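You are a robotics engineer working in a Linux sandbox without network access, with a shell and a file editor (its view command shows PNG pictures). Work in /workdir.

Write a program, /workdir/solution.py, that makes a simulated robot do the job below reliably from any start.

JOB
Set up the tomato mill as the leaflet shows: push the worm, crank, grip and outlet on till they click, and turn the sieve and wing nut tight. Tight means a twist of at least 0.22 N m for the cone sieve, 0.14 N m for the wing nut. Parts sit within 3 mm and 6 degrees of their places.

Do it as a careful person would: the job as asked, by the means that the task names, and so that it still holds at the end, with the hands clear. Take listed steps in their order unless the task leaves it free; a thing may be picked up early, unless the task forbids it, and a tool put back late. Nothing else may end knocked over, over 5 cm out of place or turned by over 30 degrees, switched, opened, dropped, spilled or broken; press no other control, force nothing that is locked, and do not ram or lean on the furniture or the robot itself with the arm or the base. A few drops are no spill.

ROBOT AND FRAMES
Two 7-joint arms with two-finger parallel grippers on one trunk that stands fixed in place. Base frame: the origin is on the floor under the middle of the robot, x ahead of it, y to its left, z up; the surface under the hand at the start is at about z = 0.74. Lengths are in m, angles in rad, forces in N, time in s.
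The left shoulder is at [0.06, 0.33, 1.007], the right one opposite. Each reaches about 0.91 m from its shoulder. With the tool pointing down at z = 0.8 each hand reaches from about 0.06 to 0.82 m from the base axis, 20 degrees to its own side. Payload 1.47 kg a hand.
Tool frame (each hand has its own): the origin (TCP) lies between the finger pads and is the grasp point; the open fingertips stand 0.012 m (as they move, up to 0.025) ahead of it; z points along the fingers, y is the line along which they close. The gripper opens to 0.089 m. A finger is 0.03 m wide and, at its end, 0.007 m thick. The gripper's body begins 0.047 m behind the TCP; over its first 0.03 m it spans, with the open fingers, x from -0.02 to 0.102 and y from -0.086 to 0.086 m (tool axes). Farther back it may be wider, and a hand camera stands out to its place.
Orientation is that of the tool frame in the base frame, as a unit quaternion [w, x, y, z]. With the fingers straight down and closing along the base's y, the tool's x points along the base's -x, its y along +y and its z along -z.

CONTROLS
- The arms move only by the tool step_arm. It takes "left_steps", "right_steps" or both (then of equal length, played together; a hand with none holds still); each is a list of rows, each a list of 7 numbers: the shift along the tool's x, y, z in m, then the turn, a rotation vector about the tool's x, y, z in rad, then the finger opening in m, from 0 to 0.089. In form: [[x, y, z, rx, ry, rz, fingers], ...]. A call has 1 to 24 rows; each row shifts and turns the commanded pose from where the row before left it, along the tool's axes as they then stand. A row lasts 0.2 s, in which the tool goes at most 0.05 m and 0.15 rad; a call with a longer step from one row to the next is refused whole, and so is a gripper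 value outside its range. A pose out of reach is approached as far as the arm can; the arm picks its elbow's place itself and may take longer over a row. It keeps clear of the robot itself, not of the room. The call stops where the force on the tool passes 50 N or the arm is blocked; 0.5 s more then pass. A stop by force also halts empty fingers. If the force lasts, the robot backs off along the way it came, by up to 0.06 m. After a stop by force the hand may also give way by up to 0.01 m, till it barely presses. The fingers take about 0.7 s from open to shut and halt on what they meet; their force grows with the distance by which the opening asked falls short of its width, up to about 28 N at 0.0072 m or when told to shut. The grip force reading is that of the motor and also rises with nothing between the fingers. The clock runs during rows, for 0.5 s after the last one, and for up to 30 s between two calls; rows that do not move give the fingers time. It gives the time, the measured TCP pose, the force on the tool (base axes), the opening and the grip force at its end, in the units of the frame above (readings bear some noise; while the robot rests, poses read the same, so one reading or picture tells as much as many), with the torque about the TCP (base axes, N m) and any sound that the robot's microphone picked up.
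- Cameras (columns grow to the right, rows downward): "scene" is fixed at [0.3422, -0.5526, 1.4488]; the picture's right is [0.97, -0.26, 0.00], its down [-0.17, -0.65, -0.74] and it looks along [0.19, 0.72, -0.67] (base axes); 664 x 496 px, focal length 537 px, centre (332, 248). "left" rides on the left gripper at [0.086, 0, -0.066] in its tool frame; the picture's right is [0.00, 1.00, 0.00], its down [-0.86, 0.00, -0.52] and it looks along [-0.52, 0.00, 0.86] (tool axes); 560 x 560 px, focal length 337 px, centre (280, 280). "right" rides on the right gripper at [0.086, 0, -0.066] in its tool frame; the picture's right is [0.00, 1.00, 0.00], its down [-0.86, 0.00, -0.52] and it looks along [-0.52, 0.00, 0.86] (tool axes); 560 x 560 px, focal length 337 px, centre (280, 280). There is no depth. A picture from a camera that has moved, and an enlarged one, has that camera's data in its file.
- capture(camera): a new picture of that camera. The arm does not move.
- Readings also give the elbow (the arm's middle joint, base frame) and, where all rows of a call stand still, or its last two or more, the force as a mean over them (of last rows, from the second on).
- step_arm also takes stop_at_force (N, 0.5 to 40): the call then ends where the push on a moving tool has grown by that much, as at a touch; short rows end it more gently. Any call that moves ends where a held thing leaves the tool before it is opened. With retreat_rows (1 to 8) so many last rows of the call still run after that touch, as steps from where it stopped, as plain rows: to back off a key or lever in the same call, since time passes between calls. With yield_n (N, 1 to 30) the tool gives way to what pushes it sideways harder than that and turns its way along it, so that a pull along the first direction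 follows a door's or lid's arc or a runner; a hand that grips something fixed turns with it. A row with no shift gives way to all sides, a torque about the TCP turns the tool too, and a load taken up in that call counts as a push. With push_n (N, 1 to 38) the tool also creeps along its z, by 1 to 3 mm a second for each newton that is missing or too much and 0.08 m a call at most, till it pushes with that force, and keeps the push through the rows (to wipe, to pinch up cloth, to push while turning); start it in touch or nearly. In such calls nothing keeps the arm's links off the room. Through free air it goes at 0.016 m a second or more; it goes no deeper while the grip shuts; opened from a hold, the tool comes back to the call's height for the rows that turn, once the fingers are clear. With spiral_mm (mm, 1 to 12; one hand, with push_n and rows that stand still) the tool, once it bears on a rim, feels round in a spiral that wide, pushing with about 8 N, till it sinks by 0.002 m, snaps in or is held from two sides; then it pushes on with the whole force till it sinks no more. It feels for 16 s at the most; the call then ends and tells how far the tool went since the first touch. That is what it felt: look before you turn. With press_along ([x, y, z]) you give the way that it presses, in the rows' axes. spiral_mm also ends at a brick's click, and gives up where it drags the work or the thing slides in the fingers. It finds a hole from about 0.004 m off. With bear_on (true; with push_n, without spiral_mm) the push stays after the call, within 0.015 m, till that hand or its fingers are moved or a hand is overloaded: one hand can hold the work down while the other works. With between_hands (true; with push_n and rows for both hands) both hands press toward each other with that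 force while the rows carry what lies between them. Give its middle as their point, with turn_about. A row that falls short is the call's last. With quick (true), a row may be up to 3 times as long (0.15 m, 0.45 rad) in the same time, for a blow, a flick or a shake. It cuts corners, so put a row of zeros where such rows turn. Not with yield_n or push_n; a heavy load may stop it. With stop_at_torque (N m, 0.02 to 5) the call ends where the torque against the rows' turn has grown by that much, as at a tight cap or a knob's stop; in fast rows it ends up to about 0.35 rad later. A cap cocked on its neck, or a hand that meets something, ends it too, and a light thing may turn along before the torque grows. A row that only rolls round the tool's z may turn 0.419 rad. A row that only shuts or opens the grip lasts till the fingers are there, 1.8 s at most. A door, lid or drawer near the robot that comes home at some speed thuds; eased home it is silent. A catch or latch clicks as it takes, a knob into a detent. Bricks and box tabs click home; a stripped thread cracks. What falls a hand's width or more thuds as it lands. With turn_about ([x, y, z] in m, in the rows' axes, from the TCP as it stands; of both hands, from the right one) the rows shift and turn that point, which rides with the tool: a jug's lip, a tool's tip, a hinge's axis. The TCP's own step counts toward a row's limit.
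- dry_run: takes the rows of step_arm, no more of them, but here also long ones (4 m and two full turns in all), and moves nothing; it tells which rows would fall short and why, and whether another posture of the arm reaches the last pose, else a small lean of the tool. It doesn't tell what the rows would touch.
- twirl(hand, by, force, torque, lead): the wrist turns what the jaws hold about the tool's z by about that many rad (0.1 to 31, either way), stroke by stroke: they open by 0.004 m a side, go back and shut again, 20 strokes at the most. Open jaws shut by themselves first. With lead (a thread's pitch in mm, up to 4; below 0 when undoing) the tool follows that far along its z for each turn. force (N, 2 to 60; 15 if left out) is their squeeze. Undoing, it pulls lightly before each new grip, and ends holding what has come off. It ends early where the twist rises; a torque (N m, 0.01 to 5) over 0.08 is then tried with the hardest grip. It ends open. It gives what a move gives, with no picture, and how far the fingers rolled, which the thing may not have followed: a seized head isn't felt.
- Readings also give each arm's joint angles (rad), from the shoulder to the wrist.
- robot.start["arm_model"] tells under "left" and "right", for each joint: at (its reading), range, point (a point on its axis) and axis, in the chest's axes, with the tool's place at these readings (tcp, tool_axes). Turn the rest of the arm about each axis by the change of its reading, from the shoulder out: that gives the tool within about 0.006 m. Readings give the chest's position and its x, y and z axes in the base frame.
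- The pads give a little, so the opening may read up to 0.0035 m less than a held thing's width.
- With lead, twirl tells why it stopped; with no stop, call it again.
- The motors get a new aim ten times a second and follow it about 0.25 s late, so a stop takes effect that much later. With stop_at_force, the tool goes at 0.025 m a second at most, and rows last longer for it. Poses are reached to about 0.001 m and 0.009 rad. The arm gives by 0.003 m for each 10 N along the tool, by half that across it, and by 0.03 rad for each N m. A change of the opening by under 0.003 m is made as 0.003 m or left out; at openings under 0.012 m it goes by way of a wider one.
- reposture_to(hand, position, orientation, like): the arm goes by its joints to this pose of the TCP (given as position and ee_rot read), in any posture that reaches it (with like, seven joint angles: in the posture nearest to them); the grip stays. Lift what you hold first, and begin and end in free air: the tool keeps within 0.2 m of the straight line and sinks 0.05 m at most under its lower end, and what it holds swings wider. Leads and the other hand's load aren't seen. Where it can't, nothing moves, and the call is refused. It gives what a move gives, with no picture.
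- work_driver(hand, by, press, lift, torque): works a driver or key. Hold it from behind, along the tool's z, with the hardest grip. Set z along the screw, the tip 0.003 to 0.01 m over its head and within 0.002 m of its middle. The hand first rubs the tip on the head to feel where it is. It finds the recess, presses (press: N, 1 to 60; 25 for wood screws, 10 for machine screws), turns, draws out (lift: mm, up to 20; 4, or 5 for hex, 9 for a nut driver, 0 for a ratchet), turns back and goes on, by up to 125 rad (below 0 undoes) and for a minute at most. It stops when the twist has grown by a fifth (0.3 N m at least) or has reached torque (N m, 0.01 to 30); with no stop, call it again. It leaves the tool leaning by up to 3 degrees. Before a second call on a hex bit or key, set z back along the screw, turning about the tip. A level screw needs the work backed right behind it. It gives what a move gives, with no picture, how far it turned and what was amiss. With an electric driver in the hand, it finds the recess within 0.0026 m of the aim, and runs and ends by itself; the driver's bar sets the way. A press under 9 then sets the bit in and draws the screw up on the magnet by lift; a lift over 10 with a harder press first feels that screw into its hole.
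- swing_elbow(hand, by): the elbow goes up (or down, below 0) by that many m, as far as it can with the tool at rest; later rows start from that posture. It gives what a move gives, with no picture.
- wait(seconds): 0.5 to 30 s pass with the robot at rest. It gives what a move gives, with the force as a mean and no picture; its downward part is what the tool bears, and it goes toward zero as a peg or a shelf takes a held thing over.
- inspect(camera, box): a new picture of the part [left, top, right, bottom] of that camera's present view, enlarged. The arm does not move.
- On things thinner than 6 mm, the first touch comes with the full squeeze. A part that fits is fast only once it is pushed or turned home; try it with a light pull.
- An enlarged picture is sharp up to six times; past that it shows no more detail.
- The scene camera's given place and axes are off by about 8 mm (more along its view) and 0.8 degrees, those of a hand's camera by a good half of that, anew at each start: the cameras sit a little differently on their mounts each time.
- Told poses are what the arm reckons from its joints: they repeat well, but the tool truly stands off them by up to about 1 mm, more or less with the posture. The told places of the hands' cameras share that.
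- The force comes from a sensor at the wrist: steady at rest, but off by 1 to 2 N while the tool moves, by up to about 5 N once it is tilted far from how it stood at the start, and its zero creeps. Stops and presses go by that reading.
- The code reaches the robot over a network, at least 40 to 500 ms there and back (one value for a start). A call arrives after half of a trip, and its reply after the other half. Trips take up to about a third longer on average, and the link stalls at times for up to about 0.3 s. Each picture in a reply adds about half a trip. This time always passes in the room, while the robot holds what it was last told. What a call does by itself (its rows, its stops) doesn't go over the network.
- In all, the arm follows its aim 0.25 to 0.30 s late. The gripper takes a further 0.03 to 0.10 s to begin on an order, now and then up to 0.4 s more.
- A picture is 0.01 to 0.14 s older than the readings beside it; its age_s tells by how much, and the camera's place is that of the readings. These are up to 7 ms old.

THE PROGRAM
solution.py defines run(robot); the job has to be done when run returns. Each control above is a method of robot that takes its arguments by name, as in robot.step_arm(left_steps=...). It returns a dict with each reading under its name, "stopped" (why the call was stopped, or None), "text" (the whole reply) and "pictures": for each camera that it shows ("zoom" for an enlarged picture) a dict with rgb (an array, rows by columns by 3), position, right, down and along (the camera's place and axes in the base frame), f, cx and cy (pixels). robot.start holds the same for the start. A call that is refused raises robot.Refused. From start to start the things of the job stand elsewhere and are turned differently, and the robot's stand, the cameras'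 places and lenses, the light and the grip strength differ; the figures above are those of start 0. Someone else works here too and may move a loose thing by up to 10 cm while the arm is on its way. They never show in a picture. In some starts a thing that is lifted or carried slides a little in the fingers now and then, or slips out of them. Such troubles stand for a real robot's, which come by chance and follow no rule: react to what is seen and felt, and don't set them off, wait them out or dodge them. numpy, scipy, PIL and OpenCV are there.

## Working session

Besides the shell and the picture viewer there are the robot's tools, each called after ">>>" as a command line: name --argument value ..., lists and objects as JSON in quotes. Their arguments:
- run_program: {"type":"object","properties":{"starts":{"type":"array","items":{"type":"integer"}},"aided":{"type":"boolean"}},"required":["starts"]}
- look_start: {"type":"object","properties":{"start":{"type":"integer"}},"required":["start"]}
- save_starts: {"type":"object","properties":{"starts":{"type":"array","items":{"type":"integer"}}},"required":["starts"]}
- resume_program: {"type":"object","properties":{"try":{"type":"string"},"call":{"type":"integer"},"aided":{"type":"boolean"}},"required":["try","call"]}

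Start 0 reads:
t: 0.0
left_position: [0.3569, 0.1613, 1.1824]
left_ee_rot: [0.001, 0.0, 1.0, 0.0]
left_contact_force: [0.0, 0.0, 0.0]
left_wrist_torque: [0.0, 0.0, 0.0]
left_finger_gap: 0.0889
left_gripper_force: 0.0
left_joint angles: [0.719, -0.387, -0.143, 1.794, -0.054, 1.73, -2.564]
left_elbow: [0.018, 0.377, 1.2982]
right_position: [0.36, -0.1548, 1.1857]
right_ee_rot: [0.0, 0.0, 1.0, 0.0]
right_contact_force: [0.0, 0.0, 0.0]
right_wrist_torque: [0.0, 0.0, 0.0]
right_finger_gap: 0.0889
right_gripper_force: 0.1
right_joint angles: [1.229, -0.428, -0.485, 1.759, -0.199, 1.763, -2.398]
right_elbow: [0.057, -0.4129, 1.2929]
chest position: [0.0, 0.0, 1.007]
chest axes: [[1.0, 0.0004, 0.0], [-0.0004, 1.0, 0.0], [0.0, 0.0, 1.0]]
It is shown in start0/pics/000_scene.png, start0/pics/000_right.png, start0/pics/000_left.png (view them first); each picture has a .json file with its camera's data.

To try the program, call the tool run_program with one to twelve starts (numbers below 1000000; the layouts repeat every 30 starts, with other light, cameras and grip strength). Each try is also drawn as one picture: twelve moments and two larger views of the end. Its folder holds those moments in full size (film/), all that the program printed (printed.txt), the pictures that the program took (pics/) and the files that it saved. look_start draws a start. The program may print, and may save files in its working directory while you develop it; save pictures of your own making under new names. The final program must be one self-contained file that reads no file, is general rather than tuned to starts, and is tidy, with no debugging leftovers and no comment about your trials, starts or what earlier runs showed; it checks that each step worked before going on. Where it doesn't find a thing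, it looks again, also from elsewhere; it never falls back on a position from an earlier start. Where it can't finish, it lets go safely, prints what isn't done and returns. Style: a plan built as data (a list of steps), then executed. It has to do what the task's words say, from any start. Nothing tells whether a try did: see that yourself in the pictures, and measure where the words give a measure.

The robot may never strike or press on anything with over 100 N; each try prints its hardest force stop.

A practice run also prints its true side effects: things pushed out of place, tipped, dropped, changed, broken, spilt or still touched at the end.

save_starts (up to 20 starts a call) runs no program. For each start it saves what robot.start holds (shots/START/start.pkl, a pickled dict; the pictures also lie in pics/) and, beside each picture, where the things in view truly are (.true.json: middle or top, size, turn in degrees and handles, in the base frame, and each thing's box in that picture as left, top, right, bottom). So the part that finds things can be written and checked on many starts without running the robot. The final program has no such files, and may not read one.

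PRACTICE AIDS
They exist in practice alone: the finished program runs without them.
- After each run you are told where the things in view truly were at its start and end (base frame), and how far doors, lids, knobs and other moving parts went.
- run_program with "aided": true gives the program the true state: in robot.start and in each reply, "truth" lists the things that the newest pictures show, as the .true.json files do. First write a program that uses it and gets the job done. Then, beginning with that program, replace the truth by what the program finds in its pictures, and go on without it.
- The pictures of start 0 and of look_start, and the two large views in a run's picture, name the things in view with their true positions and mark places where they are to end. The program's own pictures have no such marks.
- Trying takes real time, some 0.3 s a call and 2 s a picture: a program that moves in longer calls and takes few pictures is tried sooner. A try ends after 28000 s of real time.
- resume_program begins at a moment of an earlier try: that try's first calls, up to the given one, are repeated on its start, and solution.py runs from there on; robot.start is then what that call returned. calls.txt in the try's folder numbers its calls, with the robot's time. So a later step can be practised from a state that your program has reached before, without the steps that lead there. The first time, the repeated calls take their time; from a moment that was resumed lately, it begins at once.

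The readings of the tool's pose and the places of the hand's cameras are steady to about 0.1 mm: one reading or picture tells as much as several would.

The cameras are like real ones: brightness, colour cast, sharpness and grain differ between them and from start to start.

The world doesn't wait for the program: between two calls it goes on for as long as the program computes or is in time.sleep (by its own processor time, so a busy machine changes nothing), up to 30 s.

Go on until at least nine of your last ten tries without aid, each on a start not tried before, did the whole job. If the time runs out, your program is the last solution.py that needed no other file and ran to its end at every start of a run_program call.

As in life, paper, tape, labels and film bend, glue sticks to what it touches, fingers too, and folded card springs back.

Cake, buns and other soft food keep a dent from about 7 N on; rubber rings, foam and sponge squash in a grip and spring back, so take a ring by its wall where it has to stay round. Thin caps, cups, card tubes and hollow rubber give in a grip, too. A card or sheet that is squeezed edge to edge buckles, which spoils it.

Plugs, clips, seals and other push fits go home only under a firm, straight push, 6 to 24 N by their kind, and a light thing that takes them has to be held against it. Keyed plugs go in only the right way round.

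```bash
cd /workdir; ls -laR . | head -100; cat start0/pics/*.json; nproc; free -g; python3 -V
```

```text
.:
total 16
drwxr-xr-x  4 agent agent 4096 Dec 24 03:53 .
drwxr-xr-x 22 root  root  4096 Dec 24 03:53 ..
drwxr-xr-x  2 agent agent 4096 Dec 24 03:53 pics
drwxr-xr-x  3 agent agent 4096 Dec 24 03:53 start0

./pics:
total 8
drwxr-xr-x 2 agent agent 4096 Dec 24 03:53 .
drwxr-xr-x 4 agent agent 4096 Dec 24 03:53 ..

./start0:
total 12
drwxr-xr-x 3 agent agent 4096 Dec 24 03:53 .
drwxr-xr-x 4 agent agent 4096 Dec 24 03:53 ..
drwxr-xr-x 2 agent agent 4096 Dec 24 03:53 pics

./start0/pics:
total 1396
drwxr-xr-x 2 agent agent   4096 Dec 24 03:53 .
drwxr-xr-x 3 agent agent   4096 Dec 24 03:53 ..
-rw-r--r-- 1 agent agent    195 Jan  1  1970 000_left.json
-rw-r--r-- 1 agent agent 418634 Jan  1  1970 000_left.png
-rw-r--r-- 1 agent agent    194 Jan  1  1970 000_right.json
-rw-r--r-- 1 agent agent 512212 Jan  1  1970 000_right.png
-rw-r--r-- 1 agent agent    199 Jan  1  1970 000_scene.json
-rw-r--r-- 1 agent agent 471005 Jan  1  1970 000_scene.png
{"position": [0.2705, 0.1611, 1.2493], "right": [0.0008, 1.0, 0.0005], "down": [0.8553, -0.0009, 0.5182], "along": [0.5182, 0.0001, -0.8553], "f": 337.2, "cx": 280.0, "cy": 280.0, "age_s": 0.031}{"position": [0.2734, -0.1558, 1.2518], "right": [0.0008, 1.0, 0.0009], "down": [0.856, -0.0011, 0.5169], "along": [0.5169, 0.0004, -0.856], "f": 337.2, "cx": 280.0, "cy": 280.0, "age_s": 0.028}{"position": [0.3422, -0.5526, 1.4488], "right": [0.9666, -0.2562, 0.0], "down": [-0.1721, -0.6495, -0.7406], "along": [0.1897, 0.7159, -0.6719], "f": 536.8, "cx": 332.0, "cy": 248.0, "age_s": 0.108}2
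               total        used        free      shared  buff/cache   available
Mem:               3           0           3           0           0           3
Swap:              0           0           0
Python 3.13.15
```

View /workdir/start0/pics/000_scene.png

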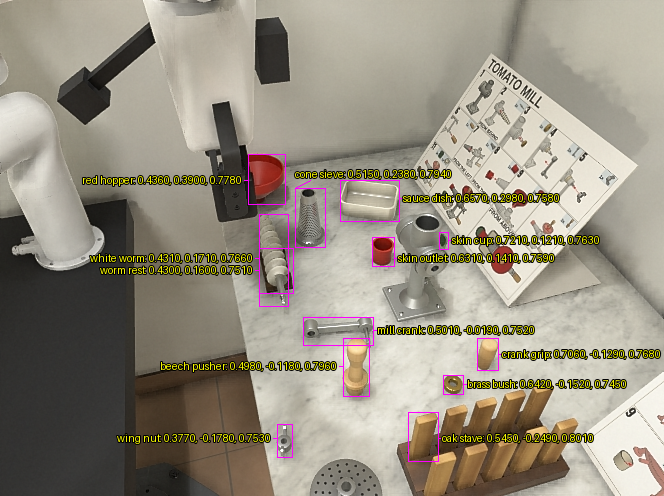

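View /workdir/start0/pics/000_right.png

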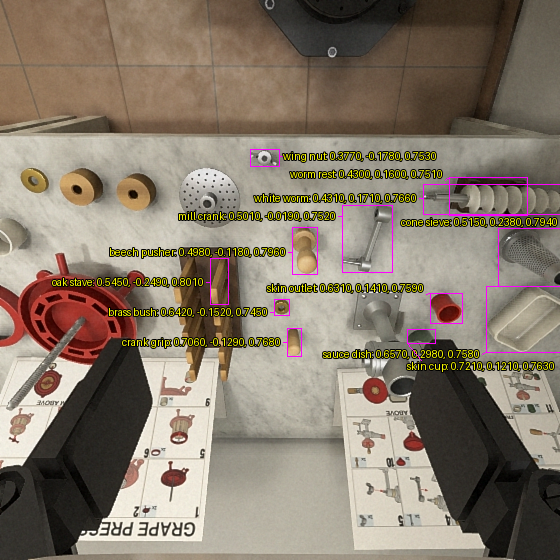

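View /workdir/start0/pics/000_left.png

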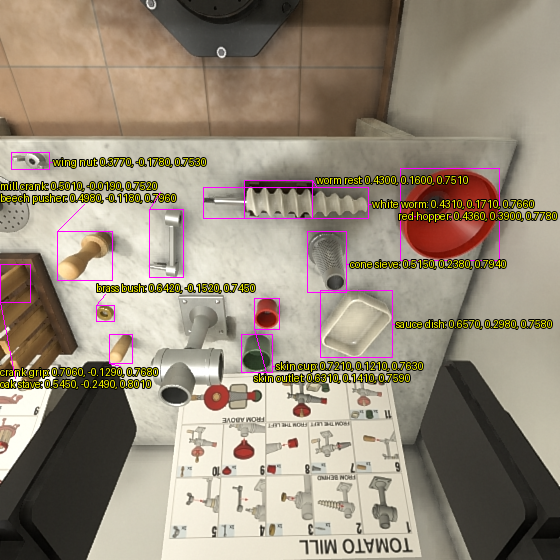

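>>> save_starts --starts '[0,1,2,3,4,5,6,7,8,9]'

```text
shots/0: start.pkl, pics/000_scene.true.json, pics/000_right.true.json, pics/000_left.true.json
shots/1: start.pkl, pics/000_scene.true.json, pics/000_right.true.json, pics/000_left.true.json
shots/2: start.pkl, pics/000_scene.true.json, pics/000_right.true.json, pics/000_left.true.json
shots/3: start.pkl, pics/000_scene.true.json, pics/000_right.true.json, pics/000_left.true.json
shots/4: start.pkl, pics/000_scene.true.json, pics/000_right.true.json, pics/000_left.true.json
shots/5: start.pkl, pics/000_scene.true.json, pics/000_right.true.json, pics/000_left.true.json
shots/6: start.pkl, pics/000_scene.true.json, pics/000_right.true.json, pics/000_left.true.json
shots/7: start.pkl, pics/000_scene.true.json, pics/000_right.true.json, pics/000_left.true.json
shots/8: start.pkl, pics/000_scene.true.json, pics/000_right.true.json, pics/000_left.true.json
shots/9: start.pkl, pics/000_scene.true.json, pics/000_right.true.json, pics/000_left.true.json
```

```bash
cd /workdir; cat > solution.py <<'EOF'
import numpy as np
from PIL import Image
def run(robot):
    s = robot.start
    for k,v in s.items():
        if k!='pictures': print(k, v)
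    r = robot.inspect(camera='scene', box=[410,45,650,310])
    print(r['text'])
    print({k:v for k,v in r['pictures']['zoom'].items() if k!='rgb'}, r['pictures']['zoom']['rgb'].shape)
    r = robot.inspect(camera='left', box=[160,360,420,560])
    print(r['text'])
    print(dir(robot))
EOF
```

```text
(no output)
```

>>> run_program --starts '[0]' --aided true

```text
start 0: the program ran to its end; ended at 1 s after 2 calls; force stops 0; side effects: none; picture: runs/002_start0/film.png
truly, at the start (base frame, m): brass bush middle [0.642, -0.152, 0.745], turned -152.0 degrees; red hopper middle [0.436, 0.39, 0.778], turned 28.0 degrees; beech pusher middle [0.498, -0.118, 0.796], turned 177.0 degrees; sauce dish middle [0.657, 0.298, 0.758], turned 63.0 degrees; skin cup middle [0.721, 0.121, 0.763], turned 150.0 degrees; white worm middle [0.431, 0.171, 0.766], turned 88.0 degrees; cone sieve middle [0.515, 0.238, 0.794], turned 110.0 degrees; skin outlet middle [0.631, 0.141, 0.759], turned -26.0 degrees; mill crank middle [0.501, -0.019, 0.752], turned -9.0 degrees; wing nut middle [0.377, -0.178, 0.753], turned 72.0 degrees; crank grip middle [0.706, -0.129, 0.768], turned -20.0 degrees; oak stave middle [0.545, -0.249, 0.801], turned -180.0 degrees; worm rest middle [0.43, 0.16, 0.751], turned -92.0 degrees
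truly, at the end (base frame, m): brass bush middle [0.642, -0.152, 0.745], turned -152.0 degrees; red hopper middle [0.436, 0.39, 0.778], turned 28.0 degrees; beech pusher middle [0.498, -0.118, 0.796], turned 177.0 degrees; sauce dish middle [0.657, 0.298, 0.758], turned 63.0 degrees; skin cup middle [0.721, 0.121, 0.763], turned 150.0 degrees; white worm middle [0.431, 0.171, 0.766], turned 88.0 degrees; cone sieve middle [0.515, 0.238, 0.794], turned 110.0 degrees; skin outlet middle [0.631, 0.141, 0.759], turned -26.0 degrees; mill crank middle [0.501, -0.019, 0.752], turned -9.0 degrees; wing nut middle [0.377, -0.178, 0.753], turned 72.0 degrees; crank grip middle [0.706, -0.129, 0.768], turned -20.0 degrees; oak stave middle [0.545, -0.249, 0.801], turned -180.0 degrees; worm rest middle [0.43, 0.16, 0.751], turned -92.0 degrees
', 'centre': [0.43, 0.16, 0.751], 'size': [0.1, 0.048, 0.022], 'yaw': -92.0, 'tilt': 0, 'foot_top_z': [0.74, 0.761]}]
arm_model {'left': {'at': [0.71873, -0.38781, -0.14294, 1.79367, -0.0548, 1.73014, -2.56389], 'range': [[-3.05433, 3.05433], [-2.02458, 2.05949], [-3.05433, 3.05433], [-0.05236, 3.15905], [-3.05433, 3.05433], [-1.65806, 3.10669], [-3.05433, 3.05433]], 'point': [[0.06, 0.33, 0.0], [0.06, 0.33, 0.0], [-0.0234, 0.403, 0.2712], [0.0177, 0.3769, 0.2909], [0.2929, 0.2027, 0.4222], [0.2929, 0.2027, 0.4222], [0.3567, 0.1611, 0.3253]], 'axis': [[0.0, 0.0, -1.0], [0.6585, 0.7526, 0.0], [0.2846, -0.249, -0.9257], [0.5525, 0.8318, -0.0539], [-0.827, 0.5389, -0.1604], [0.5459, 0.8378, 0.0002], [-0.0016, 0.0008, 1.0]], 'slides': [False, False, False, False, False, False, False], 'tcp': [0.357, 0.161, 0.1755], 'tool_axes': [[-1.0, -0.0002, -0.0016], [-0.0002, 1.0, -0.0008], [0.0016, -0.0008, -1.0]]}, 'right': {'at': [1.22836, -0.42761,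 -0.4852, 1.75929, -0.19862, 1.76208, -2.39843], 'range': [[-3.05433, 3.05433], [-2.02458, 2.05949], [-3.05433, 3.05433], [-0.05236, 3.15905], [-3.05433, 3.05433], [-1.65806, 3.10669], [-3.05433, 3.05433]], 'point': [[0.06, -0.33, 0.0], [0.06, -0.33, 0.0], [0.0192, -0.4444, 0.2666], [0.0565, -0.4129, 0.2859], [0.3038, -0.2064, 0.4255], [0.3038, -0.2064, 0.4255], [0.3598, -0.155, 0.3284]], 'axis': [[0.0, 0.0, 1.0], [-0.9419, 0.3358, 0.0], [-0.1392, -0.3906, 0.91], [-0.6908, 0.6967, 0.1934], [0.7231, 0.6642, 0.1897], [-0.6764, 0.7365, -0.0003], [0.0, -0.0004, -1.0]], 'slides': [False, False, False, False, False, False, False], 'tcp': [0.3598, -0.1551, 0.1786], 'tool_axes': [[-1.0, 0.0002, 0.0], [0.0002, 1.0, -0.0004], [0.0, -0.0004, -1.0]]}}
1.87 times; it has an f, cx and cy of its own
{'position': array([ 0.3422, -0.5526,  1.4488]), 'right': array([ 0.9666, -0.2562,  0.    ]), 'down': array([-0.1721, -0.6495, -0.7406]), 'along': array([ 0.1897,  0.7159, -0.6719]), 'f': 1004.8, 'cx': 42.6, 'cy': 380.0, 'age_s': 0.105} (496, 664, 3)
2.15 times; it has an f, cx and cy of its own
['Refused', '__class__', '__delattr__', '__dict__', '__dir__', '__doc__', '__eq__', '__firstlineno__', '__format__', '__ge__', '__getattr__', '__getattribute__', '__getstate__', '__gt__', '__hash__', '__init__', '__init_subclass__', '__le__', '__lt__', '__module__', '__ne__', '__new__', '__reduce__', '__reduce_ex__', '__repr__', '__setattr__', '__sizeof__', '__static_attributes__', '__str__', '__subclasshook__', '__weakref__', '_answer', '_n', 'start']
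```

```bash
cd /workdir; ls -R runs | head -50; cat runs/002_start0/printed.txt | cut -c1-6000; cat runs/002_start0/calls.txt; cat shots/0/pics/000_left.true.json
```

```text
runs:
002_start0

runs/002_start0:
calls.txt
film
film.png
pics
printed.txt
solution.py

runs/002_start0/film:
00_0s.png
01_0s.png
02_0s.png
03_0s.png
04_0s.png
05_0s.png
06_1s.png
07_1s.png
08_1s.png
09_1s.png
10_1s.png
11_1s.png

runs/002_start0/pics:
000_left.json
000_left.png
000_right.json
000_right.png
000_scene.json
000_scene.png
001_zoom.json
001_zoom.png
002_zoom.json
002_zoom.png
stopped None
text t: 0.0
left_position: [0.3569, 0.1613, 1.1824]
left_ee_rot: [0.001, 0.0, 1.0, 0.0]
left_contact_force: [0.0, 0.0, 0.0]
left_wrist_torque: [0.0, 0.0, 0.0]
left_finger_gap: 0.0889
left_gripper_force: 0.0
left_joint angles: [0.719, -0.387, -0.143, 1.794, -0.054, 1.73, -2.564]
left_elbow: [0.018, 0.377, 1.2982]
right_position: [0.36, -0.1548, 1.1857]
right_ee_rot: [0.0, 0.0, 1.0, 0.0]
right_contact_force: [0.0, 0.0, 0.0]
right_wrist_torque: [0.0, 0.0, 0.0]
right_finger_gap: 0.0889
right_gripper_force: 0.1
right_joint angles: [1.229, -0.428, -0.485, 1.759, -0.199, 1.763, -2.398]
right_elbow: [0.057, -0.4129, 1.2929]
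chest position: [0.0, 0.0, 1.007]
chest axes: [[1.0, 0.0004, 0.0], [-0.0004, 1.0, 0.0], [0.0, 0.0, 1.0]]
t 0.0
left_position [0.3569, 0.1613, 1.1824]
left_ee_rot [0.001, 0.0, 1.0, 0.0]
left_contact_force [0.0, 0.0, 0.0]
left_wrist_torque [0.0, 0.0, 0.0]
left_finger_gap 0.0889
left_gripper_force 0.0
left_joint angles [0.719, -0.387, -0.143, 1.794, -0.054, 1.73, -2.564]
left_elbow [0.018, 0.377, 1.2982]
right_position [0.36, -0.1548, 1.1857]
right_ee_rot [0.0, 0.0, 1.0, 0.0]
right_contact_force [0.0, 0.0, 0.0]
right_wrist_torque [0.0, 0.0, 0.0]
right_finger_gap 0.0889
right_gripper_force 0.1
right_joint angles [1.229, -0.428, -0.485, 1.759, -0.199, 1.763, -2.398]
right_elbow [0.057, -0.4129, 1.2929]
chest position [0.0, 0.0, 1.007]
chest axes [[1.0, 0.0004, 0.0], [-0.0004, 1.0, 0.0], [0.0, 0.0, 1.0]]
truth [{'name': 'brass bush', 'centre': [0.642, -0.152, 0.745], 'size': [0.028, 0.028, 0.01], 'yaw': -152.0, 'tilt': 0, 'foot_top_z': [0.74, 0.75]}, {'name': 'red hopper', 'centre': [0.436, 0.39, 0.778], 'size': [0.124, 0.124, 0.076], 'yaw': 28.0, 'tilt': 0, 'foot_top_z': [0.74, 0.816]}, {'name': 'beech pusher', 'centre': [0.498, -0.118, 0.796], 'size': [0.038, 0.038, 0.113], 'yaw': 177.0, 'tilt': 0, 'foot_top_z': [0.74, 0.853]}, {'name': 'sauce dish', 'centre': [0.657, 0.298, 0.758], 'size': [0.085, 0.115, 0.036], 'yaw': 63.0, 'tilt': 0, 'foot_top_z': [0.74, 0.776]}, {'name': 'skin cup', 'centre': [0.721, 0.121, 0.763], 'size': [0.056, 0.055, 0.046], 'yaw': 150.0, 'tilt': 0, 'foot_top_z': [0.74, 0.786]}, {'name': 'white worm', 'centre': [0.431, 0.171, 0.766], 'size': [0.04, 0.04, 0.233], 'yaw': 88.0, 'tilt': 90, 'foot_top_z': [0.746, 0.787]}, {'name': 'cone sieve', 'centre': [0.515, 0.238, 0.794], 'size': [0.06, 0.06, 0.109], 'yaw': 110.0, 'tilt': 0, 'foot_top_z': [0.74, 0.849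]}, {'name': 'skin outlet', 'centre': [0.631, 0.141, 0.759], 'size': [0.042, 0.042, 0.038], 'yaw': -26.0, 'tilt': 0, 'foot_top_z': [0.74, 0.778]}, {'name': 'mill crank', 'centre': [0.501, -0.019, 0.752], 'size': [0.115, 0.025, 0.05], 'yaw': -9.0, 'tilt': 91, 'foot_top_z': [0.739, 0.765]}, {'name': 'wing nut', 'centre': [0.377, -0.178, 0.753], 'size': [0.042, 0.02, 0.025], 'yaw': 72.0, 'tilt': 0, 'foot_top_z': [0.74, 0.765]}, {'name': 'crank grip', 'centre': [0.706, -0.129, 0.768], 'size': [0.025, 0.025, 0.057], 'yaw': -20.0, 'tilt': 0, 'foot_top_z': [0.74, 0.797]}, {'name': 'oak stave', 'centre': [0.545, -0.249, 0.801], 'size': [0.026, 0.01, 0.11], 'yaw': -180.0, 'tilt': 0, 'foot_top_z': [0.746, 0.856]}, {'name': 'worm rest', 'centre': [0.43, 0.16, 0.751], 'size': [0.1, 0.048, 0.022], 'yaw': -92.0, 'tilt': 0, 'foot_top_z': [0.74, 0.761]}]
arm_model {'left': {'at': [0.71873, -0.38781, -0.14294, 1.79367, -0.0548, 1.73014, -2.56389], 'range': [[-3.05433, 3.05433], [-2.02458, 2.05949], [-3.05433, 3.05433], [-0.05236, 3.15905], [-3.05433, 3.05433], [-1.65806, 3.10669], [-3.05433, 3.05433]], 'point': [[0.06, 0.33, 0.0], [0.06, 0.33, 0.0], [-0.0234, 0.403, 0.2712], [0.0177, 0.3769, 0.2909], [0.2929, 0.2027, 0.4222], [0.2929, 0.2027, 0.4222], [0.3567, 0.1611, 0.3253]], 'axis': [[0.0, 0.0, -1.0], [0.6585, 0.7526, 0.0], [0.2846, -0.249, -0.9257], [0.5525, 0.8318, -0.0539], [-0.827, 0.5389, -0.1604], [0.5459, 0.8378, 0.0002], [-0.0016, 0.0008, 1.0]], 'slides': [False, False, False, False, False, False, False], 'tcp': [0.357, 0.161, 0.1755], 'tool_axes': [[-1.0, -0.0002, -0.0016], [-0.0002, 1.0, -0.0008], [0.0016, -0.0008, -1.0]]}, 'right': {'at': [1.22836, -0.42761, -0.4852, 1.75929, -0.19862, 1.76208, -2.39843], 'range': [[-3.05433, 3.05433], [-2.02458, 2.05949], [-3.05433, 3.05433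], [-0.05236, 3.15905], [-3.05433, 3.05433], [-1.65806, 3.10669], [-3.05433, 3.05433]], 'point': [[0.06, -0.33, 0.0], [0.06, -0.33, 0.0], [0.0192, -0.4444, 0.2666], [0.0565, -0.4129, 0.2859], [0.3038, -0.2064, 0.4255], [0.3038, -0.2064, 0.4255], [0.3598, -0.155, 0.3284]], 'axis': [[0.0, 0.0, 1.0], [-0.9419, 0.3358, 0.0], [-0.1392, -0.3906, 0.91], [-0.6908, 0.6967, 0.1934], [0.7231, 0.6642, 0.1897], [-0.6764, 0.7365, -0.0003], [0.0, -0.0004, -1.0]], 'slides': [False, False, False, False, False, False, False], 'tcp': [0.3598, -0.1551, 0.1786], 'tool_axes': [[-1.0, 0.0002, 0.0], [0.0002, 1.0, -0.0004], [0.0, -0.0004, -1.0]]}}
1.87 times; it has an f, cx and cy of its own
{'position': array([ 0.3422, -0.5526,  1.4488]), 'right': array([ 0.9666, -0.2562,  0.    ]), 'down': array([-0.1721, -0.6495, -0.7406]), 'along': array([ 0.1897,  0.7159, -0.6719]), 'f': 1004.8, 'cx': 42.6, 'cy': 380.0, 'age_s': 0.105} (496, 664, 3)
2.15 times; it has an f, cx and cy of its own
['Refused', '__class__', '__delattr__', '__dict__', '__dir__', '__doc__', '__eq__', '__firstlineno__', '__format__', '__ge__', '__getattr__', '__getattribute__', '__getstate__', '__gt__', '__hash__', '__init__', '__init_subclass__', '__le__', '__lt__', '__module__', '__ne__', '__new__', '__reduce__', '__reduce_ex__', '__repr__', '__setattr__', '__sizeof__', '__static_attributes__', '__str__', '__subclasshook__', '__weakref__', '_answer', '_n', 'start']
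1 0.1 s inspect
2 0.4 s inspect
{"time_s": 0.0, "things": [{"name": "brass bush", "centre": [0.642, -0.152, 0.745], "size": [0.028, 0.028, 0.01], "yaw": -152.0, "tilt": 0, "foot_top_z": [0.74, 0.75], "box": [96, 305, 114, 321]}, {"name": "red hopper", "centre": [0.436, 0.39, 0.778], "size": [0.124, 0.124, 0.076], "yaw": 28.0, "tilt": 0, "foot_top_z": [0.74, 0.816], "box": [400, 168, 499, 260]}, {"name": "beech pusher", "centre": [0.498, -0.118, 0.796], "size": [0.038, 0.038, 0.113], "yaw": 177.0, "tilt": 0, "foot_top_z": [0.74, 0.853], "box": [57, 231, 112, 280]}, {"name": "sauce dish", "centre": [0.657, 0.298, 0.758], "size": [0.085, 0.115, 0.036], "yaw": 63.0, "tilt": 0, "foot_top_z": [0.74, 0.776], "box": [320, 290, 392, 357]}, {"name": "skin cup", "centre": [0.721, 0.121, 0.763], "size": [0.056, 0.055, 0.046], "yaw": 150.0, "tilt": 0, "foot_top_z": [0.74, 0.786], "box": [241, 334, 272, 372]}, {"name": "white worm", "centre": [0.431, 0.171, 0.766], "size": [0.04, 0.04, 0.233], "yaw": 88.0, "tilt": 90, "foot_top_z": [0.746, 0.787], "box": [203, 187, 368, 218]}, {"name": "cone sieve", "centre": [0.515, 0.238, 0.794], "size": [0.06, 0.06, 0.109], "yaw": 110.0, "tilt": 0, "foot_top_z": [0.74, 0.849], "box": [307, 231, 346, 292]}, {"name": "skin outlet", "centre": [0.631, 0.141, 0.759], "size": [0.042, 0.042, 0.038], "yaw": -26.0, "tilt": 0, "foot_top_z": [0.74, 0.778], "box": [254, 298, 279, 329]}, {"name": "mill crank", "centre": [0.501, -0.019, 0.752], "size": [0.115, 0.025, 0.05], "yaw": -9.0, "tilt": 91, "foot_top_z": [0.739, 0.765], "box": [149, 209, 183, 277]}, {"name": "wing nut", "centre": [0.377, -0.178, 0.753], "size": [0.042, 0.02, 0.025], "yaw": 72.0, "tilt": 0, "foot_top_z": [0.74, 0.765], "box": [11, 152, 49, 169]}, {"name": "crank grip", "centre": [0.706, -0.129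, 0.768], "size": [0.025, 0.025, 0.057], "yaw": -20.0, "tilt": 0, "foot_top_z": [0.74, 0.797], "box": [109, 334, 132, 363]}, {"name": "oak stave", "centre": [0.545, -0.249, 0.801], "size": [0.026, 0.01, 0.11], "yaw": -180.0, "tilt": 0, "foot_top_z": [0.746, 0.856], "box": [0, 264, 30, 302]}, {"name": "worm rest", "centre": [0.43, 0.16, 0.751], "size": [0.1, 0.048, 0.022], "yaw": -92.0, "tilt": 0, "foot_top_z": [0.74, 0.761], "box": [244, 180, 312, 218]}]}
```

View /workdir/runs/002_start0/pics/001_zoom.png

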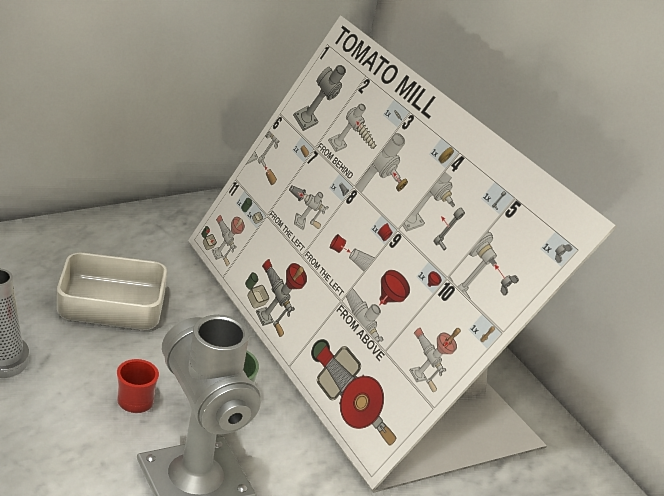

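View /workdir/runs/002_start0/film.png

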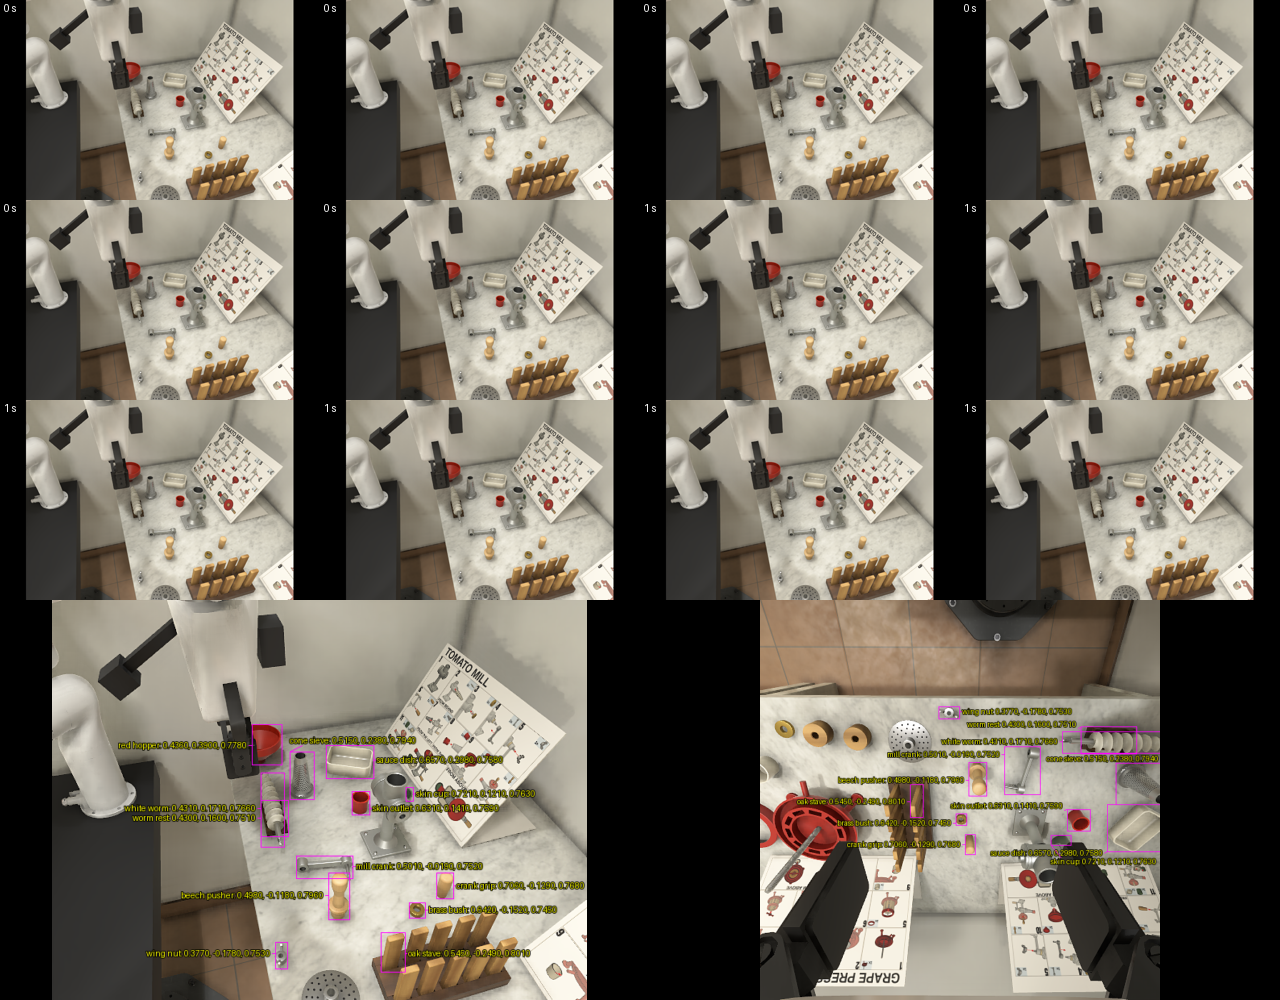

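```bash
cd /workdir; mkdir -p v; cat > mont.py <<'EOF'
import sys
from PIL import Image
def mont(files, out, cols, scale=1.0, rot=0):
    ims=[Image.open(f).convert('RGB') for f in files]
    if rot: ims=[i.rotate(rot) for i in ims]
    w=int(max(i.width for i in ims)*scale); h=int(max(i.height for i in ims)*scale)
    rows=(len(ims)+cols-1)//cols
    M=Image.new('RGB',(w*cols,h*rows))
    for k,i in enumerate(ims):
        M.paste(i.resize((int(i.width*scale),int(i.height*scale)),Image.LANCZOS),((k%cols)*w,(k//cols)*h))
    M.save(out)
if __name__=='__main__':
    mont(sys.argv[4:],sys.argv[1],int(sys.argv[2]),float(sys.argv[3]))
EOF
ls shots/1/pics; python3 mont.py v/m1.png 3 1.0 shots/{1,2,3,4,5,6}/pics/000_scene.png
python3 - <<'EOF'
import json,pickle
for s in range(10):
    d={}
    for c in ['scene','left','right']:
        for t in json.load(open(f'/workdir/shots/{s}/pics/000_{c}.true.json'))['things']:
            d[t['name']]=t
    st=pickle.load(open(f'/workdir/shots/{s}/start.pkl','rb'))
    print(s, st['left_position'], st['right_position'], st['pictures']['scene']['position'], st['chest position'])
    for n in sorted(d): print('   ',n,d[n]['centre'],d[n]['size'],d[n]['yaw'],d[n]['tilt'],d[n]['foot_top_z'])
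EOF
```

```text
000_left.json
000_left.png
000_left.true.json
000_right.json
000_right.png
000_right.true.json
000_scene.json
000_scene.png
000_scene.true.json
0 [0.3569, 0.1613, 1.1824] [0.36, -0.1548, 1.1857] [ 0.3422 -0.5526  1.4488] [0.0, 0.0, 1.007]
    beech pusher [0.498, -0.118, 0.796] [0.038, 0.038, 0.113] 177.0 0 [0.74, 0.853]
    brass bush [0.642, -0.152, 0.745] [0.028, 0.028, 0.01] -152.0 0 [0.74, 0.75]
    cone sieve [0.515, 0.238, 0.794] [0.06, 0.06, 0.109] 110.0 0 [0.74, 0.849]
    crank grip [0.706, -0.129, 0.768] [0.025, 0.025, 0.057] -20.0 0 [0.74, 0.797]
    mill crank [0.501, -0.019, 0.752] [0.115, 0.025, 0.05] -9.0 91 [0.739, 0.765]
    oak stave [0.545, -0.249, 0.801] [0.026, 0.01, 0.11] -180.0 0 [0.746, 0.856]
    red hopper [0.436, 0.39, 0.778] [0.124, 0.124, 0.076] 28.0 0 [0.74, 0.816]
    sauce dish [0.657, 0.298, 0.758] [0.085, 0.115, 0.036] 63.0 0 [0.74, 0.776]
    skin cup [0.721, 0.121, 0.763] [0.056, 0.055, 0.046] 150.0 0 [0.74, 0.786]
    skin outlet [0.631, 0.141, 0.759] [0.042, 0.042, 0.038] -26.0 0 [0.74, 0.778]
    white worm [0.431, 0.171, 0.766] [0.04, 0.04, 0.233] 88.0 90 [0.746, 0.787]
    wing nut [0.377, -0.178, 0.753] [0.042, 0.02, 0.025] 72.0 0 [0.74, 0.765]
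    worm rest [0.43, 0.16, 0.751] [0.1, 0.048, 0.022] -92.0 0 [0.74, 0.761]
1 [0.3774, 0.5181, 1.1032] [0.3909, 0.0226, 1.1304] [ 0.1685 -0.0068  1.6611] [0.0002, 0.0, 1.0069]
    beech pusher [0.48, 0.334, 0.796] [0.038, 0.038, 0.113] 136.0 0 [0.74, 0.853]
    brass bush [0.59, 0.159, 0.745] [0.028, 0.028, 0.01] -16.0 0 [0.74, 0.75]
    cone sieve [0.639, 0.543, 0.794] [0.06, 0.06, 0.109] 164.0 0 [0.74, 0.849]
    crank grip [0.718, 0.319, 0.768] [0.025, 0.025, 0.057] 68.0 0 [0.74, 0.797]
    mill crank [0.494, 0.12, 0.752] [0.115, 0.025, 0.05] 34.0 91 [0.739, 0.765]
    oak stave [0.535, -0.051, 0.801] [0.026, 0.01, 0.11] -180.0 0 [0.746, 0.856]
    red hopper [0.447, 0.643, 0.778] [0.124, 0.124, 0.076] 162.0 0 [0.74, 0.816]
    sauce dish [0.671, 0.673, 0.758] [0.085, 0.115, 0.036] 100.0 0 [0.74, 0.776]
    skin cup [0.458, 0.255, 0.763] [0.056, 0.055, 0.046] 5.0 0 [0.74, 0.786]
    skin outlet [0.72, 0.403, 0.759] [0.042, 0.042, 0.038] 152.0 0 [0.74, 0.778]
    white worm [0.397, 0.427, 0.766] [0.04, 0.04, 0.233] 87.0 90 [0.746, 0.787]
    wing nut [0.345, 0.188, 0.753] [0.042, 0.02, 0.025] 12.0 0 [0.74, 0.765]
    worm rest [0.397, 0.417, 0.751] [0.1, 0.048, 0.022] -93.0 0 [0.74, 0.761]
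2 [0.3569, 0.2946, 1.1439] [0.3913, -0.0165, 1.1822] [0.3168 0.2941 1.8234] [0.0001, 0.0002, 1.007]
    beech pusher [0.637, 0.107, 0.796] [0.038, 0.038, 0.113] -113.0 0 [0.74, 0.853]
    brass bush [0.71, 0.117, 0.745] [0.028, 0.028, 0.01] 73.0 0 [0.74, 0.75]
    cone sieve [0.505, 0.458, 0.794] [0.06, 0.06, 0.109] -178.0 0 [0.74, 0.849]
    crank grip [0.445, 0.115, 0.768] [0.025, 0.025, 0.057] 44.0 0 [0.74, 0.797]
    mill crank [0.527, 0.253, 0.752] [0.115, 0.025, 0.05] 6.0 91 [0.739, 0.765]
    oak stave [0.585, -0.101, 0.801] [0.026, 0.01, 0.11] -180.0 0 [0.746, 0.856]
    red hopper [0.427, 0.629, 0.778] [0.124, 0.124, 0.076] -71.0 0 [0.74, 0.816]
    sauce dish [0.711, 0.556, 0.758] [0.085, 0.115, 0.036] -45.0 0 [0.74, 0.776]
    skin cup [0.543, 0.343, 0.763] [0.056, 0.055, 0.046] 157.0 0 [0.74, 0.786]
    skin outlet [0.668, 0.374, 0.759] [0.042, 0.042, 0.038] -119.0 0 [0.74, 0.778]
    white worm [0.398, 0.385, 0.766] [0.04, 0.04, 0.233] 87.0 90 [0.746, 0.787]
    wing nut [0.539, 0.155, 0.753] [0.042, 0.02, 0.025] 41.0 0 [0.74, 0.765]
    worm rest [0.397, 0.374, 0.751] [0.1, 0.048, 0.022] -93.0 0 [0.74, 0.761]
3 [0.2978, 0.2545, 1.1825] [0.4608, -0.0392, 1.1156] [ 0.2734 -0.4698  1.4993] [0.0002, 0.0001, 1.0069]
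    beech pusher [0.522, 0.015, 0.796] [0.038, 0.038, 0.113] 153.0 0 [0.74, 0.853]
    brass bush [0.436, -0.072, 0.745] [0.028, 0.028, 0.01] 92.0 0 [0.74, 0.75]
    cone sieve [0.558, 0.265, 0.794] [0.06, 0.06, 0.109] 69.0 0 [0.74, 0.849]
    crank grip [0.417, 0.146, 0.768] [0.025, 0.025, 0.057] 33.0 0 [0.74, 0.797]
    mill crank [0.347, 0.07, 0.752] [0.115, 0.025, 0.05] -11.0 91 [0.739, 0.765]
    oak stave [0.445, -0.201, 0.801] [0.026, 0.01, 0.11] -180.0 0 [0.746, 0.856]
    red hopper [0.343, 0.476, 0.778] [0.124, 0.124, 0.076] -11.0 0 [0.74, 0.816]
    sauce dish [0.599, 0.465, 0.758] [0.085, 0.115, 0.036] -171.0 0 [0.74, 0.776]
    skin cup [0.434, 0.276, 0.763] [0.056, 0.055, 0.046] 142.0 0 [0.74, 0.786]
    skin outlet [0.643, 0.266, 0.759] [0.042, 0.042, 0.038] -108.0 0 [0.74, 0.778]
    white worm [0.304, 0.24, 0.766] [0.04, 0.04, 0.233] 101.0 90 [0.746, 0.787]
    wing nut [0.614, -0.054, 0.753] [0.042, 0.02, 0.025] 153.0 0 [0.74, 0.765]
4 [0.3917, 0.247, 1.1115] [0.3863, -0.0634, 1.1583] [-0.0226 -0.8514  1.6325] [-0.0001, -0.0, 1.0069]
    beech pusher [0.424, 0.042, 0.796] [0.038, 0.038, 0.113] -106.0 0 [0.74, 0.853]
    brass bush [0.47, -0.087, 0.745] [0.028, 0.028, 0.01] -148.0 0 [0.74, 0.75]
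    cone sieve [0.481, 0.256, 0.794] [0.06, 0.06, 0.109] -28.0 0 [0.74, 0.849]
    crank grip [0.404, 0.162, 0.768] [0.025, 0.025, 0.057] 75.0 0 [0.74, 0.797]
    mill crank [0.331, -0.046, 0.752] [0.115, 0.025, 0.05] -3.0 91 [0.739, 0.765]
    oak stave [0.445, -0.301, 0.801] [0.026, 0.01, 0.11] -180.0 0 [0.746, 0.856]
    red hopper [0.324, 0.423, 0.778] [0.124, 0.124, 0.076] -119.0 0 [0.74, 0.816]
    sauce dish [0.483, 0.405, 0.758] [0.085, 0.115, 0.036] 165.0 0 [0.74, 0.776]
    skin cup [0.606, 0.173, 0.763] [0.056, 0.055, 0.046] 67.0 0 [0.74, 0.786]
    skin outlet [0.568, 0.265, 0.759] [0.042, 0.042, 0.038] 141.0 0 [0.74, 0.778]
    white worm [0.291, 0.142, 0.766] [0.04, 0.04, 0.233] 90.0 90 [0.746, 0.787]
    wing nut [0.604, -0.19, 0.753] [0.042, 0.02, 0.025] 64.0 0 [0.74, 0.765]
    worm rest [0.291, 0.131, 0.751] [0.1, 0.048, 0.022] -90.0 0 [0.74, 0.761]
5 [0.3558, 0.1644, 1.1823] [0.3793, -0.0972, 1.1674] [0.12   0.0347 1.8567] [0.0001, 0.0001, 1.007]
    beech pusher [0.404, 0.044, 0.796] [0.038, 0.038, 0.113] 82.0 0 [0.74, 0.853]
    brass bush [0.587, -0.171, 0.745] [0.028, 0.028, 0.01] 88.0 0 [0.74, 0.75]
    cone sieve [0.442, 0.239, 0.794] [0.06, 0.06, 0.109] 71.0 0 [0.74, 0.849]
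    crank grip [0.558, -0.048, 0.768] [0.025, 0.025, 0.057] 70.0 0 [0.74, 0.797]
    mill crank [0.278, -0.054, 0.752] [0.115, 0.025, 0.05] -4.0 91 [0.739, 0.765]
    oak stave [0.395, -0.301, 0.801] [0.026, 0.01, 0.11] -180.0 0 [0.746, 0.856]
    red hopper [0.32, 0.389, 0.778] [0.124, 0.124, 0.076] -95.0 0 [0.74, 0.816]
    sauce dish [0.472, 0.408, 0.758] [0.085, 0.115, 0.036] -137.0 0 [0.74, 0.776]
    skin cup [0.502, 0.141, 0.763] [0.056, 0.055, 0.046] -156.0 0 [0.74, 0.786]
    skin outlet [0.397, 0.152, 0.759] [0.042, 0.042, 0.038] -92.0 0 [0.74, 0.778]
    white worm [0.257, 0.149, 0.766] [0.04, 0.04, 0.233] 97.0 90 [0.746, 0.787]
    wing nut [0.372, -0.044, 0.753] [0.042, 0.02, 0.025] -88.0 0 [0.74, 0.765]
6 [0.4416, 0.4601, 1.144] [0.4605, -0.0429, 1.1062] [ 0.0623 -0.9991  1.7836] [-0.0001, -0.0001, 1.007]
    beech pusher [0.801, 0.198, 0.796] [0.038, 0.038, 0.113] 42.0 0 [0.74, 0.853]
    brass bush [0.477, 0.034, 0.745] [0.028, 0.028, 0.01] 161.0 0 [0.74, 0.75]
    cone sieve [0.622, 0.36, 0.794] [0.06, 0.06, 0.109] -86.0 0 [0.74, 0.849]
    crank grip [0.596, 0.201, 0.768] [0.025, 0.025, 0.057] -72.0 0 [0.74, 0.797]
    mill crank [0.5, 0.134, 0.752] [0.115, 0.025, 0.05] 5.0 91 [0.739, 0.765]
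    oak stave [0.635, -0.151, 0.801] [0.026, 0.01, 0.11] -180.0 0 [0.746, 0.856]
    red hopper [0.469, 0.563, 0.778] [0.124, 0.124, 0.076] 122.0 0 [0.74, 0.816]
    sauce dish [0.755, 0.472, 0.758] [0.085, 0.115, 0.036] -89.0 0 [0.74, 0.776]
    skin cup [0.607, 0.45, 0.763] [0.056, 0.055, 0.046] 110.0 0 [0.74, 0.786]
    skin outlet [0.666, 0.271, 0.759] [0.042, 0.042, 0.038] -22.0 0 [0.74, 0.778]
    strainer disc [0.49, -0.115, 0.752] [0.094, 0.094, 0.024] 90.0 0 [0.74, 0.764]
    white worm [0.498, 0.344, 0.766] [0.04, 0.04, 0.233] 72.0 90 [0.746, 0.787]
    wing nut [0.609, 0.123, 0.753] [0.042, 0.02, 0.025] -91.0 0 [0.74, 0.765]
7 [0.3517, 0.1722, 1.1419] [0.3647, -0.1433, 1.1502] [ 0.2474 -0.5087  1.4303] [-0.0002, -0.0, 1.0071]
    beech pusher [0.591, -0.01, 0.796] [0.038, 0.038, 0.113] -75.0 0 [0.74, 0.853]
    brass bush [0.446, -0.123, 0.745] [0.028, 0.028, 0.01] -7.0 0 [0.74, 0.75]
    cone sieve [0.542, 0.295, 0.794] [0.06, 0.06, 0.109] 162.0 0 [0.74, 0.849]
    crank grip [0.53, -0.096, 0.768] [0.025, 0.025, 0.057] 110.0 0 [0.74, 0.797]
    mill crank [0.434, -0.057, 0.752] [0.115, 0.025, 0.05] 4.0 91 [0.739, 0.765]
    oak stave [0.585, -0.249, 0.801] [0.026, 0.01, 0.11] -180.0 0 [0.746, 0.856]
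    red hopper [0.506, 0.422, 0.778] [0.124, 0.124, 0.076] -13.0 0 [0.74, 0.816]
    sauce dish [0.679, 0.249, 0.758] [0.085, 0.115, 0.036] -96.0 0 [0.74, 0.776]
    skin cup [0.703, 0.136, 0.763] [0.056, 0.055, 0.046] 84.0 0 [0.74, 0.786]
    skin outlet [0.764, 0.054, 0.759] [0.042, 0.042, 0.038] 105.0 0 [0.74, 0.778]
    strainer disc [0.44, -0.265, 0.752] [0.094, 0.094, 0.024] 90.0 0 [0.74, 0.764]
    white worm [0.419, 0.148, 0.766] [0.04, 0.04, 0.233] 89.0 90 [0.746, 0.787]
    wing nut [0.575, 0.164, 0.753] [0.042, 0.02, 0.025] -23.0 0 [0.74, 0.765]
    worm rest [0.419, 0.138, 0.751] [0.1, 0.048, 0.022] -91.0 0 [0.74, 0.761]
8 [0.3615, 0.2897, 1.1034] [0.3184, -0.0321, 1.1599] [ 0.3068 -0.2813  1.6016] [-0.0, 0.0001, 1.0071]
    beech pusher [0.709, 0.318, 0.796] [0.038, 0.038, 0.113] -84.0 0 [0.74, 0.853]
    brass bush [0.545, 0.126, 0.745] [0.028, 0.028, 0.01] 122.0 0 [0.74, 0.75]
    cone sieve [0.594, 0.381, 0.794] [0.06, 0.06, 0.109] 19.0 0 [0.74, 0.849]
    crank grip [0.634, 0.148, 0.768] [0.025, 0.025, 0.057] -146.0 0 [0.74, 0.797]
    mill crank [0.584, 0.042, 0.752] [0.115, 0.025, 0.05] -20.0 91 [0.739, 0.765]
    red hopper [0.481, 0.574, 0.778] [0.124, 0.124, 0.076] 148.0 0 [0.74, 0.816]
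    sauce dish [0.76, 0.572, 0.758] [0.085, 0.115, 0.036] -93.0 0 [0.74, 0.776]
    skin cup [0.758, 0.446, 0.763] [0.056, 0.055, 0.046] 172.0 0 [0.74, 0.786]
    skin outlet [0.765, 0.255, 0.759] [0.042, 0.042, 0.038] 167.0 0 [0.74, 0.778]
    white worm [0.466, 0.294, 0.766] [0.04, 0.04, 0.233] 100.0 90 [0.746, 0.787]
    wing nut [0.569, 0.212, 0.753] [0.042, 0.02, 0.025] -104.0 0 [0.74, 0.765]
    worm rest [0.468, 0.283, 0.751] [0.1, 0.048, 0.022] -80.0 0 [0.74, 0.761]
9 [0.3313, 0.2096, 1.1585] [0.3742, -0.1145, 1.0856] [ 0.1512 -0.0238  1.7686] [-0.0001, -0.0001, 1.0069]
    beech pusher [0.579, 0.097, 0.796] [0.038, 0.038, 0.113] -146.0 0 [0.74, 0.853]
    brass bush [0.393, -0.044, 0.745] [0.028, 0.028, 0.01] 61.0 0 [0.74, 0.75]
    cone sieve [0.573, 0.249, 0.794] [0.06, 0.06, 0.109] 30.0 0 [0.74, 0.849]
    crank grip [0.565, -0.099, 0.768] [0.025, 0.025, 0.057] 36.0 0 [0.74, 0.797]
    mill crank [0.362, -0.134, 0.752] [0.115, 0.025, 0.05] 30.0 91 [0.739, 0.765]
    oak stave [0.485, -0.301, 0.801] [0.026, 0.01, 0.11] -180.0 0 [0.746, 0.856]
    red hopper [0.447, 0.393, 0.778] [0.124, 0.124, 0.076] 103.0 0 [0.74, 0.816]
    sauce dish [0.694, 0.375, 0.758] [0.085, 0.115, 0.036] -66.0 0 [0.74, 0.776]
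    skin cup [0.406, 0.168, 0.763] [0.056, 0.055, 0.046] 85.0 0 [0.74, 0.786]
    skin outlet [0.462, -0.002, 0.759] [0.042, 0.042, 0.038] 179.0 0 [0.74, 0.778]
    white worm [0.311, 0.196, 0.766] [0.04, 0.04, 0.233] 99.0 90 [0.746, 0.787]
    wing nut [0.251, -0.099, 0.753] [0.042, 0.02, 0.025] 60.0 0 [0.74, 0.765]
```

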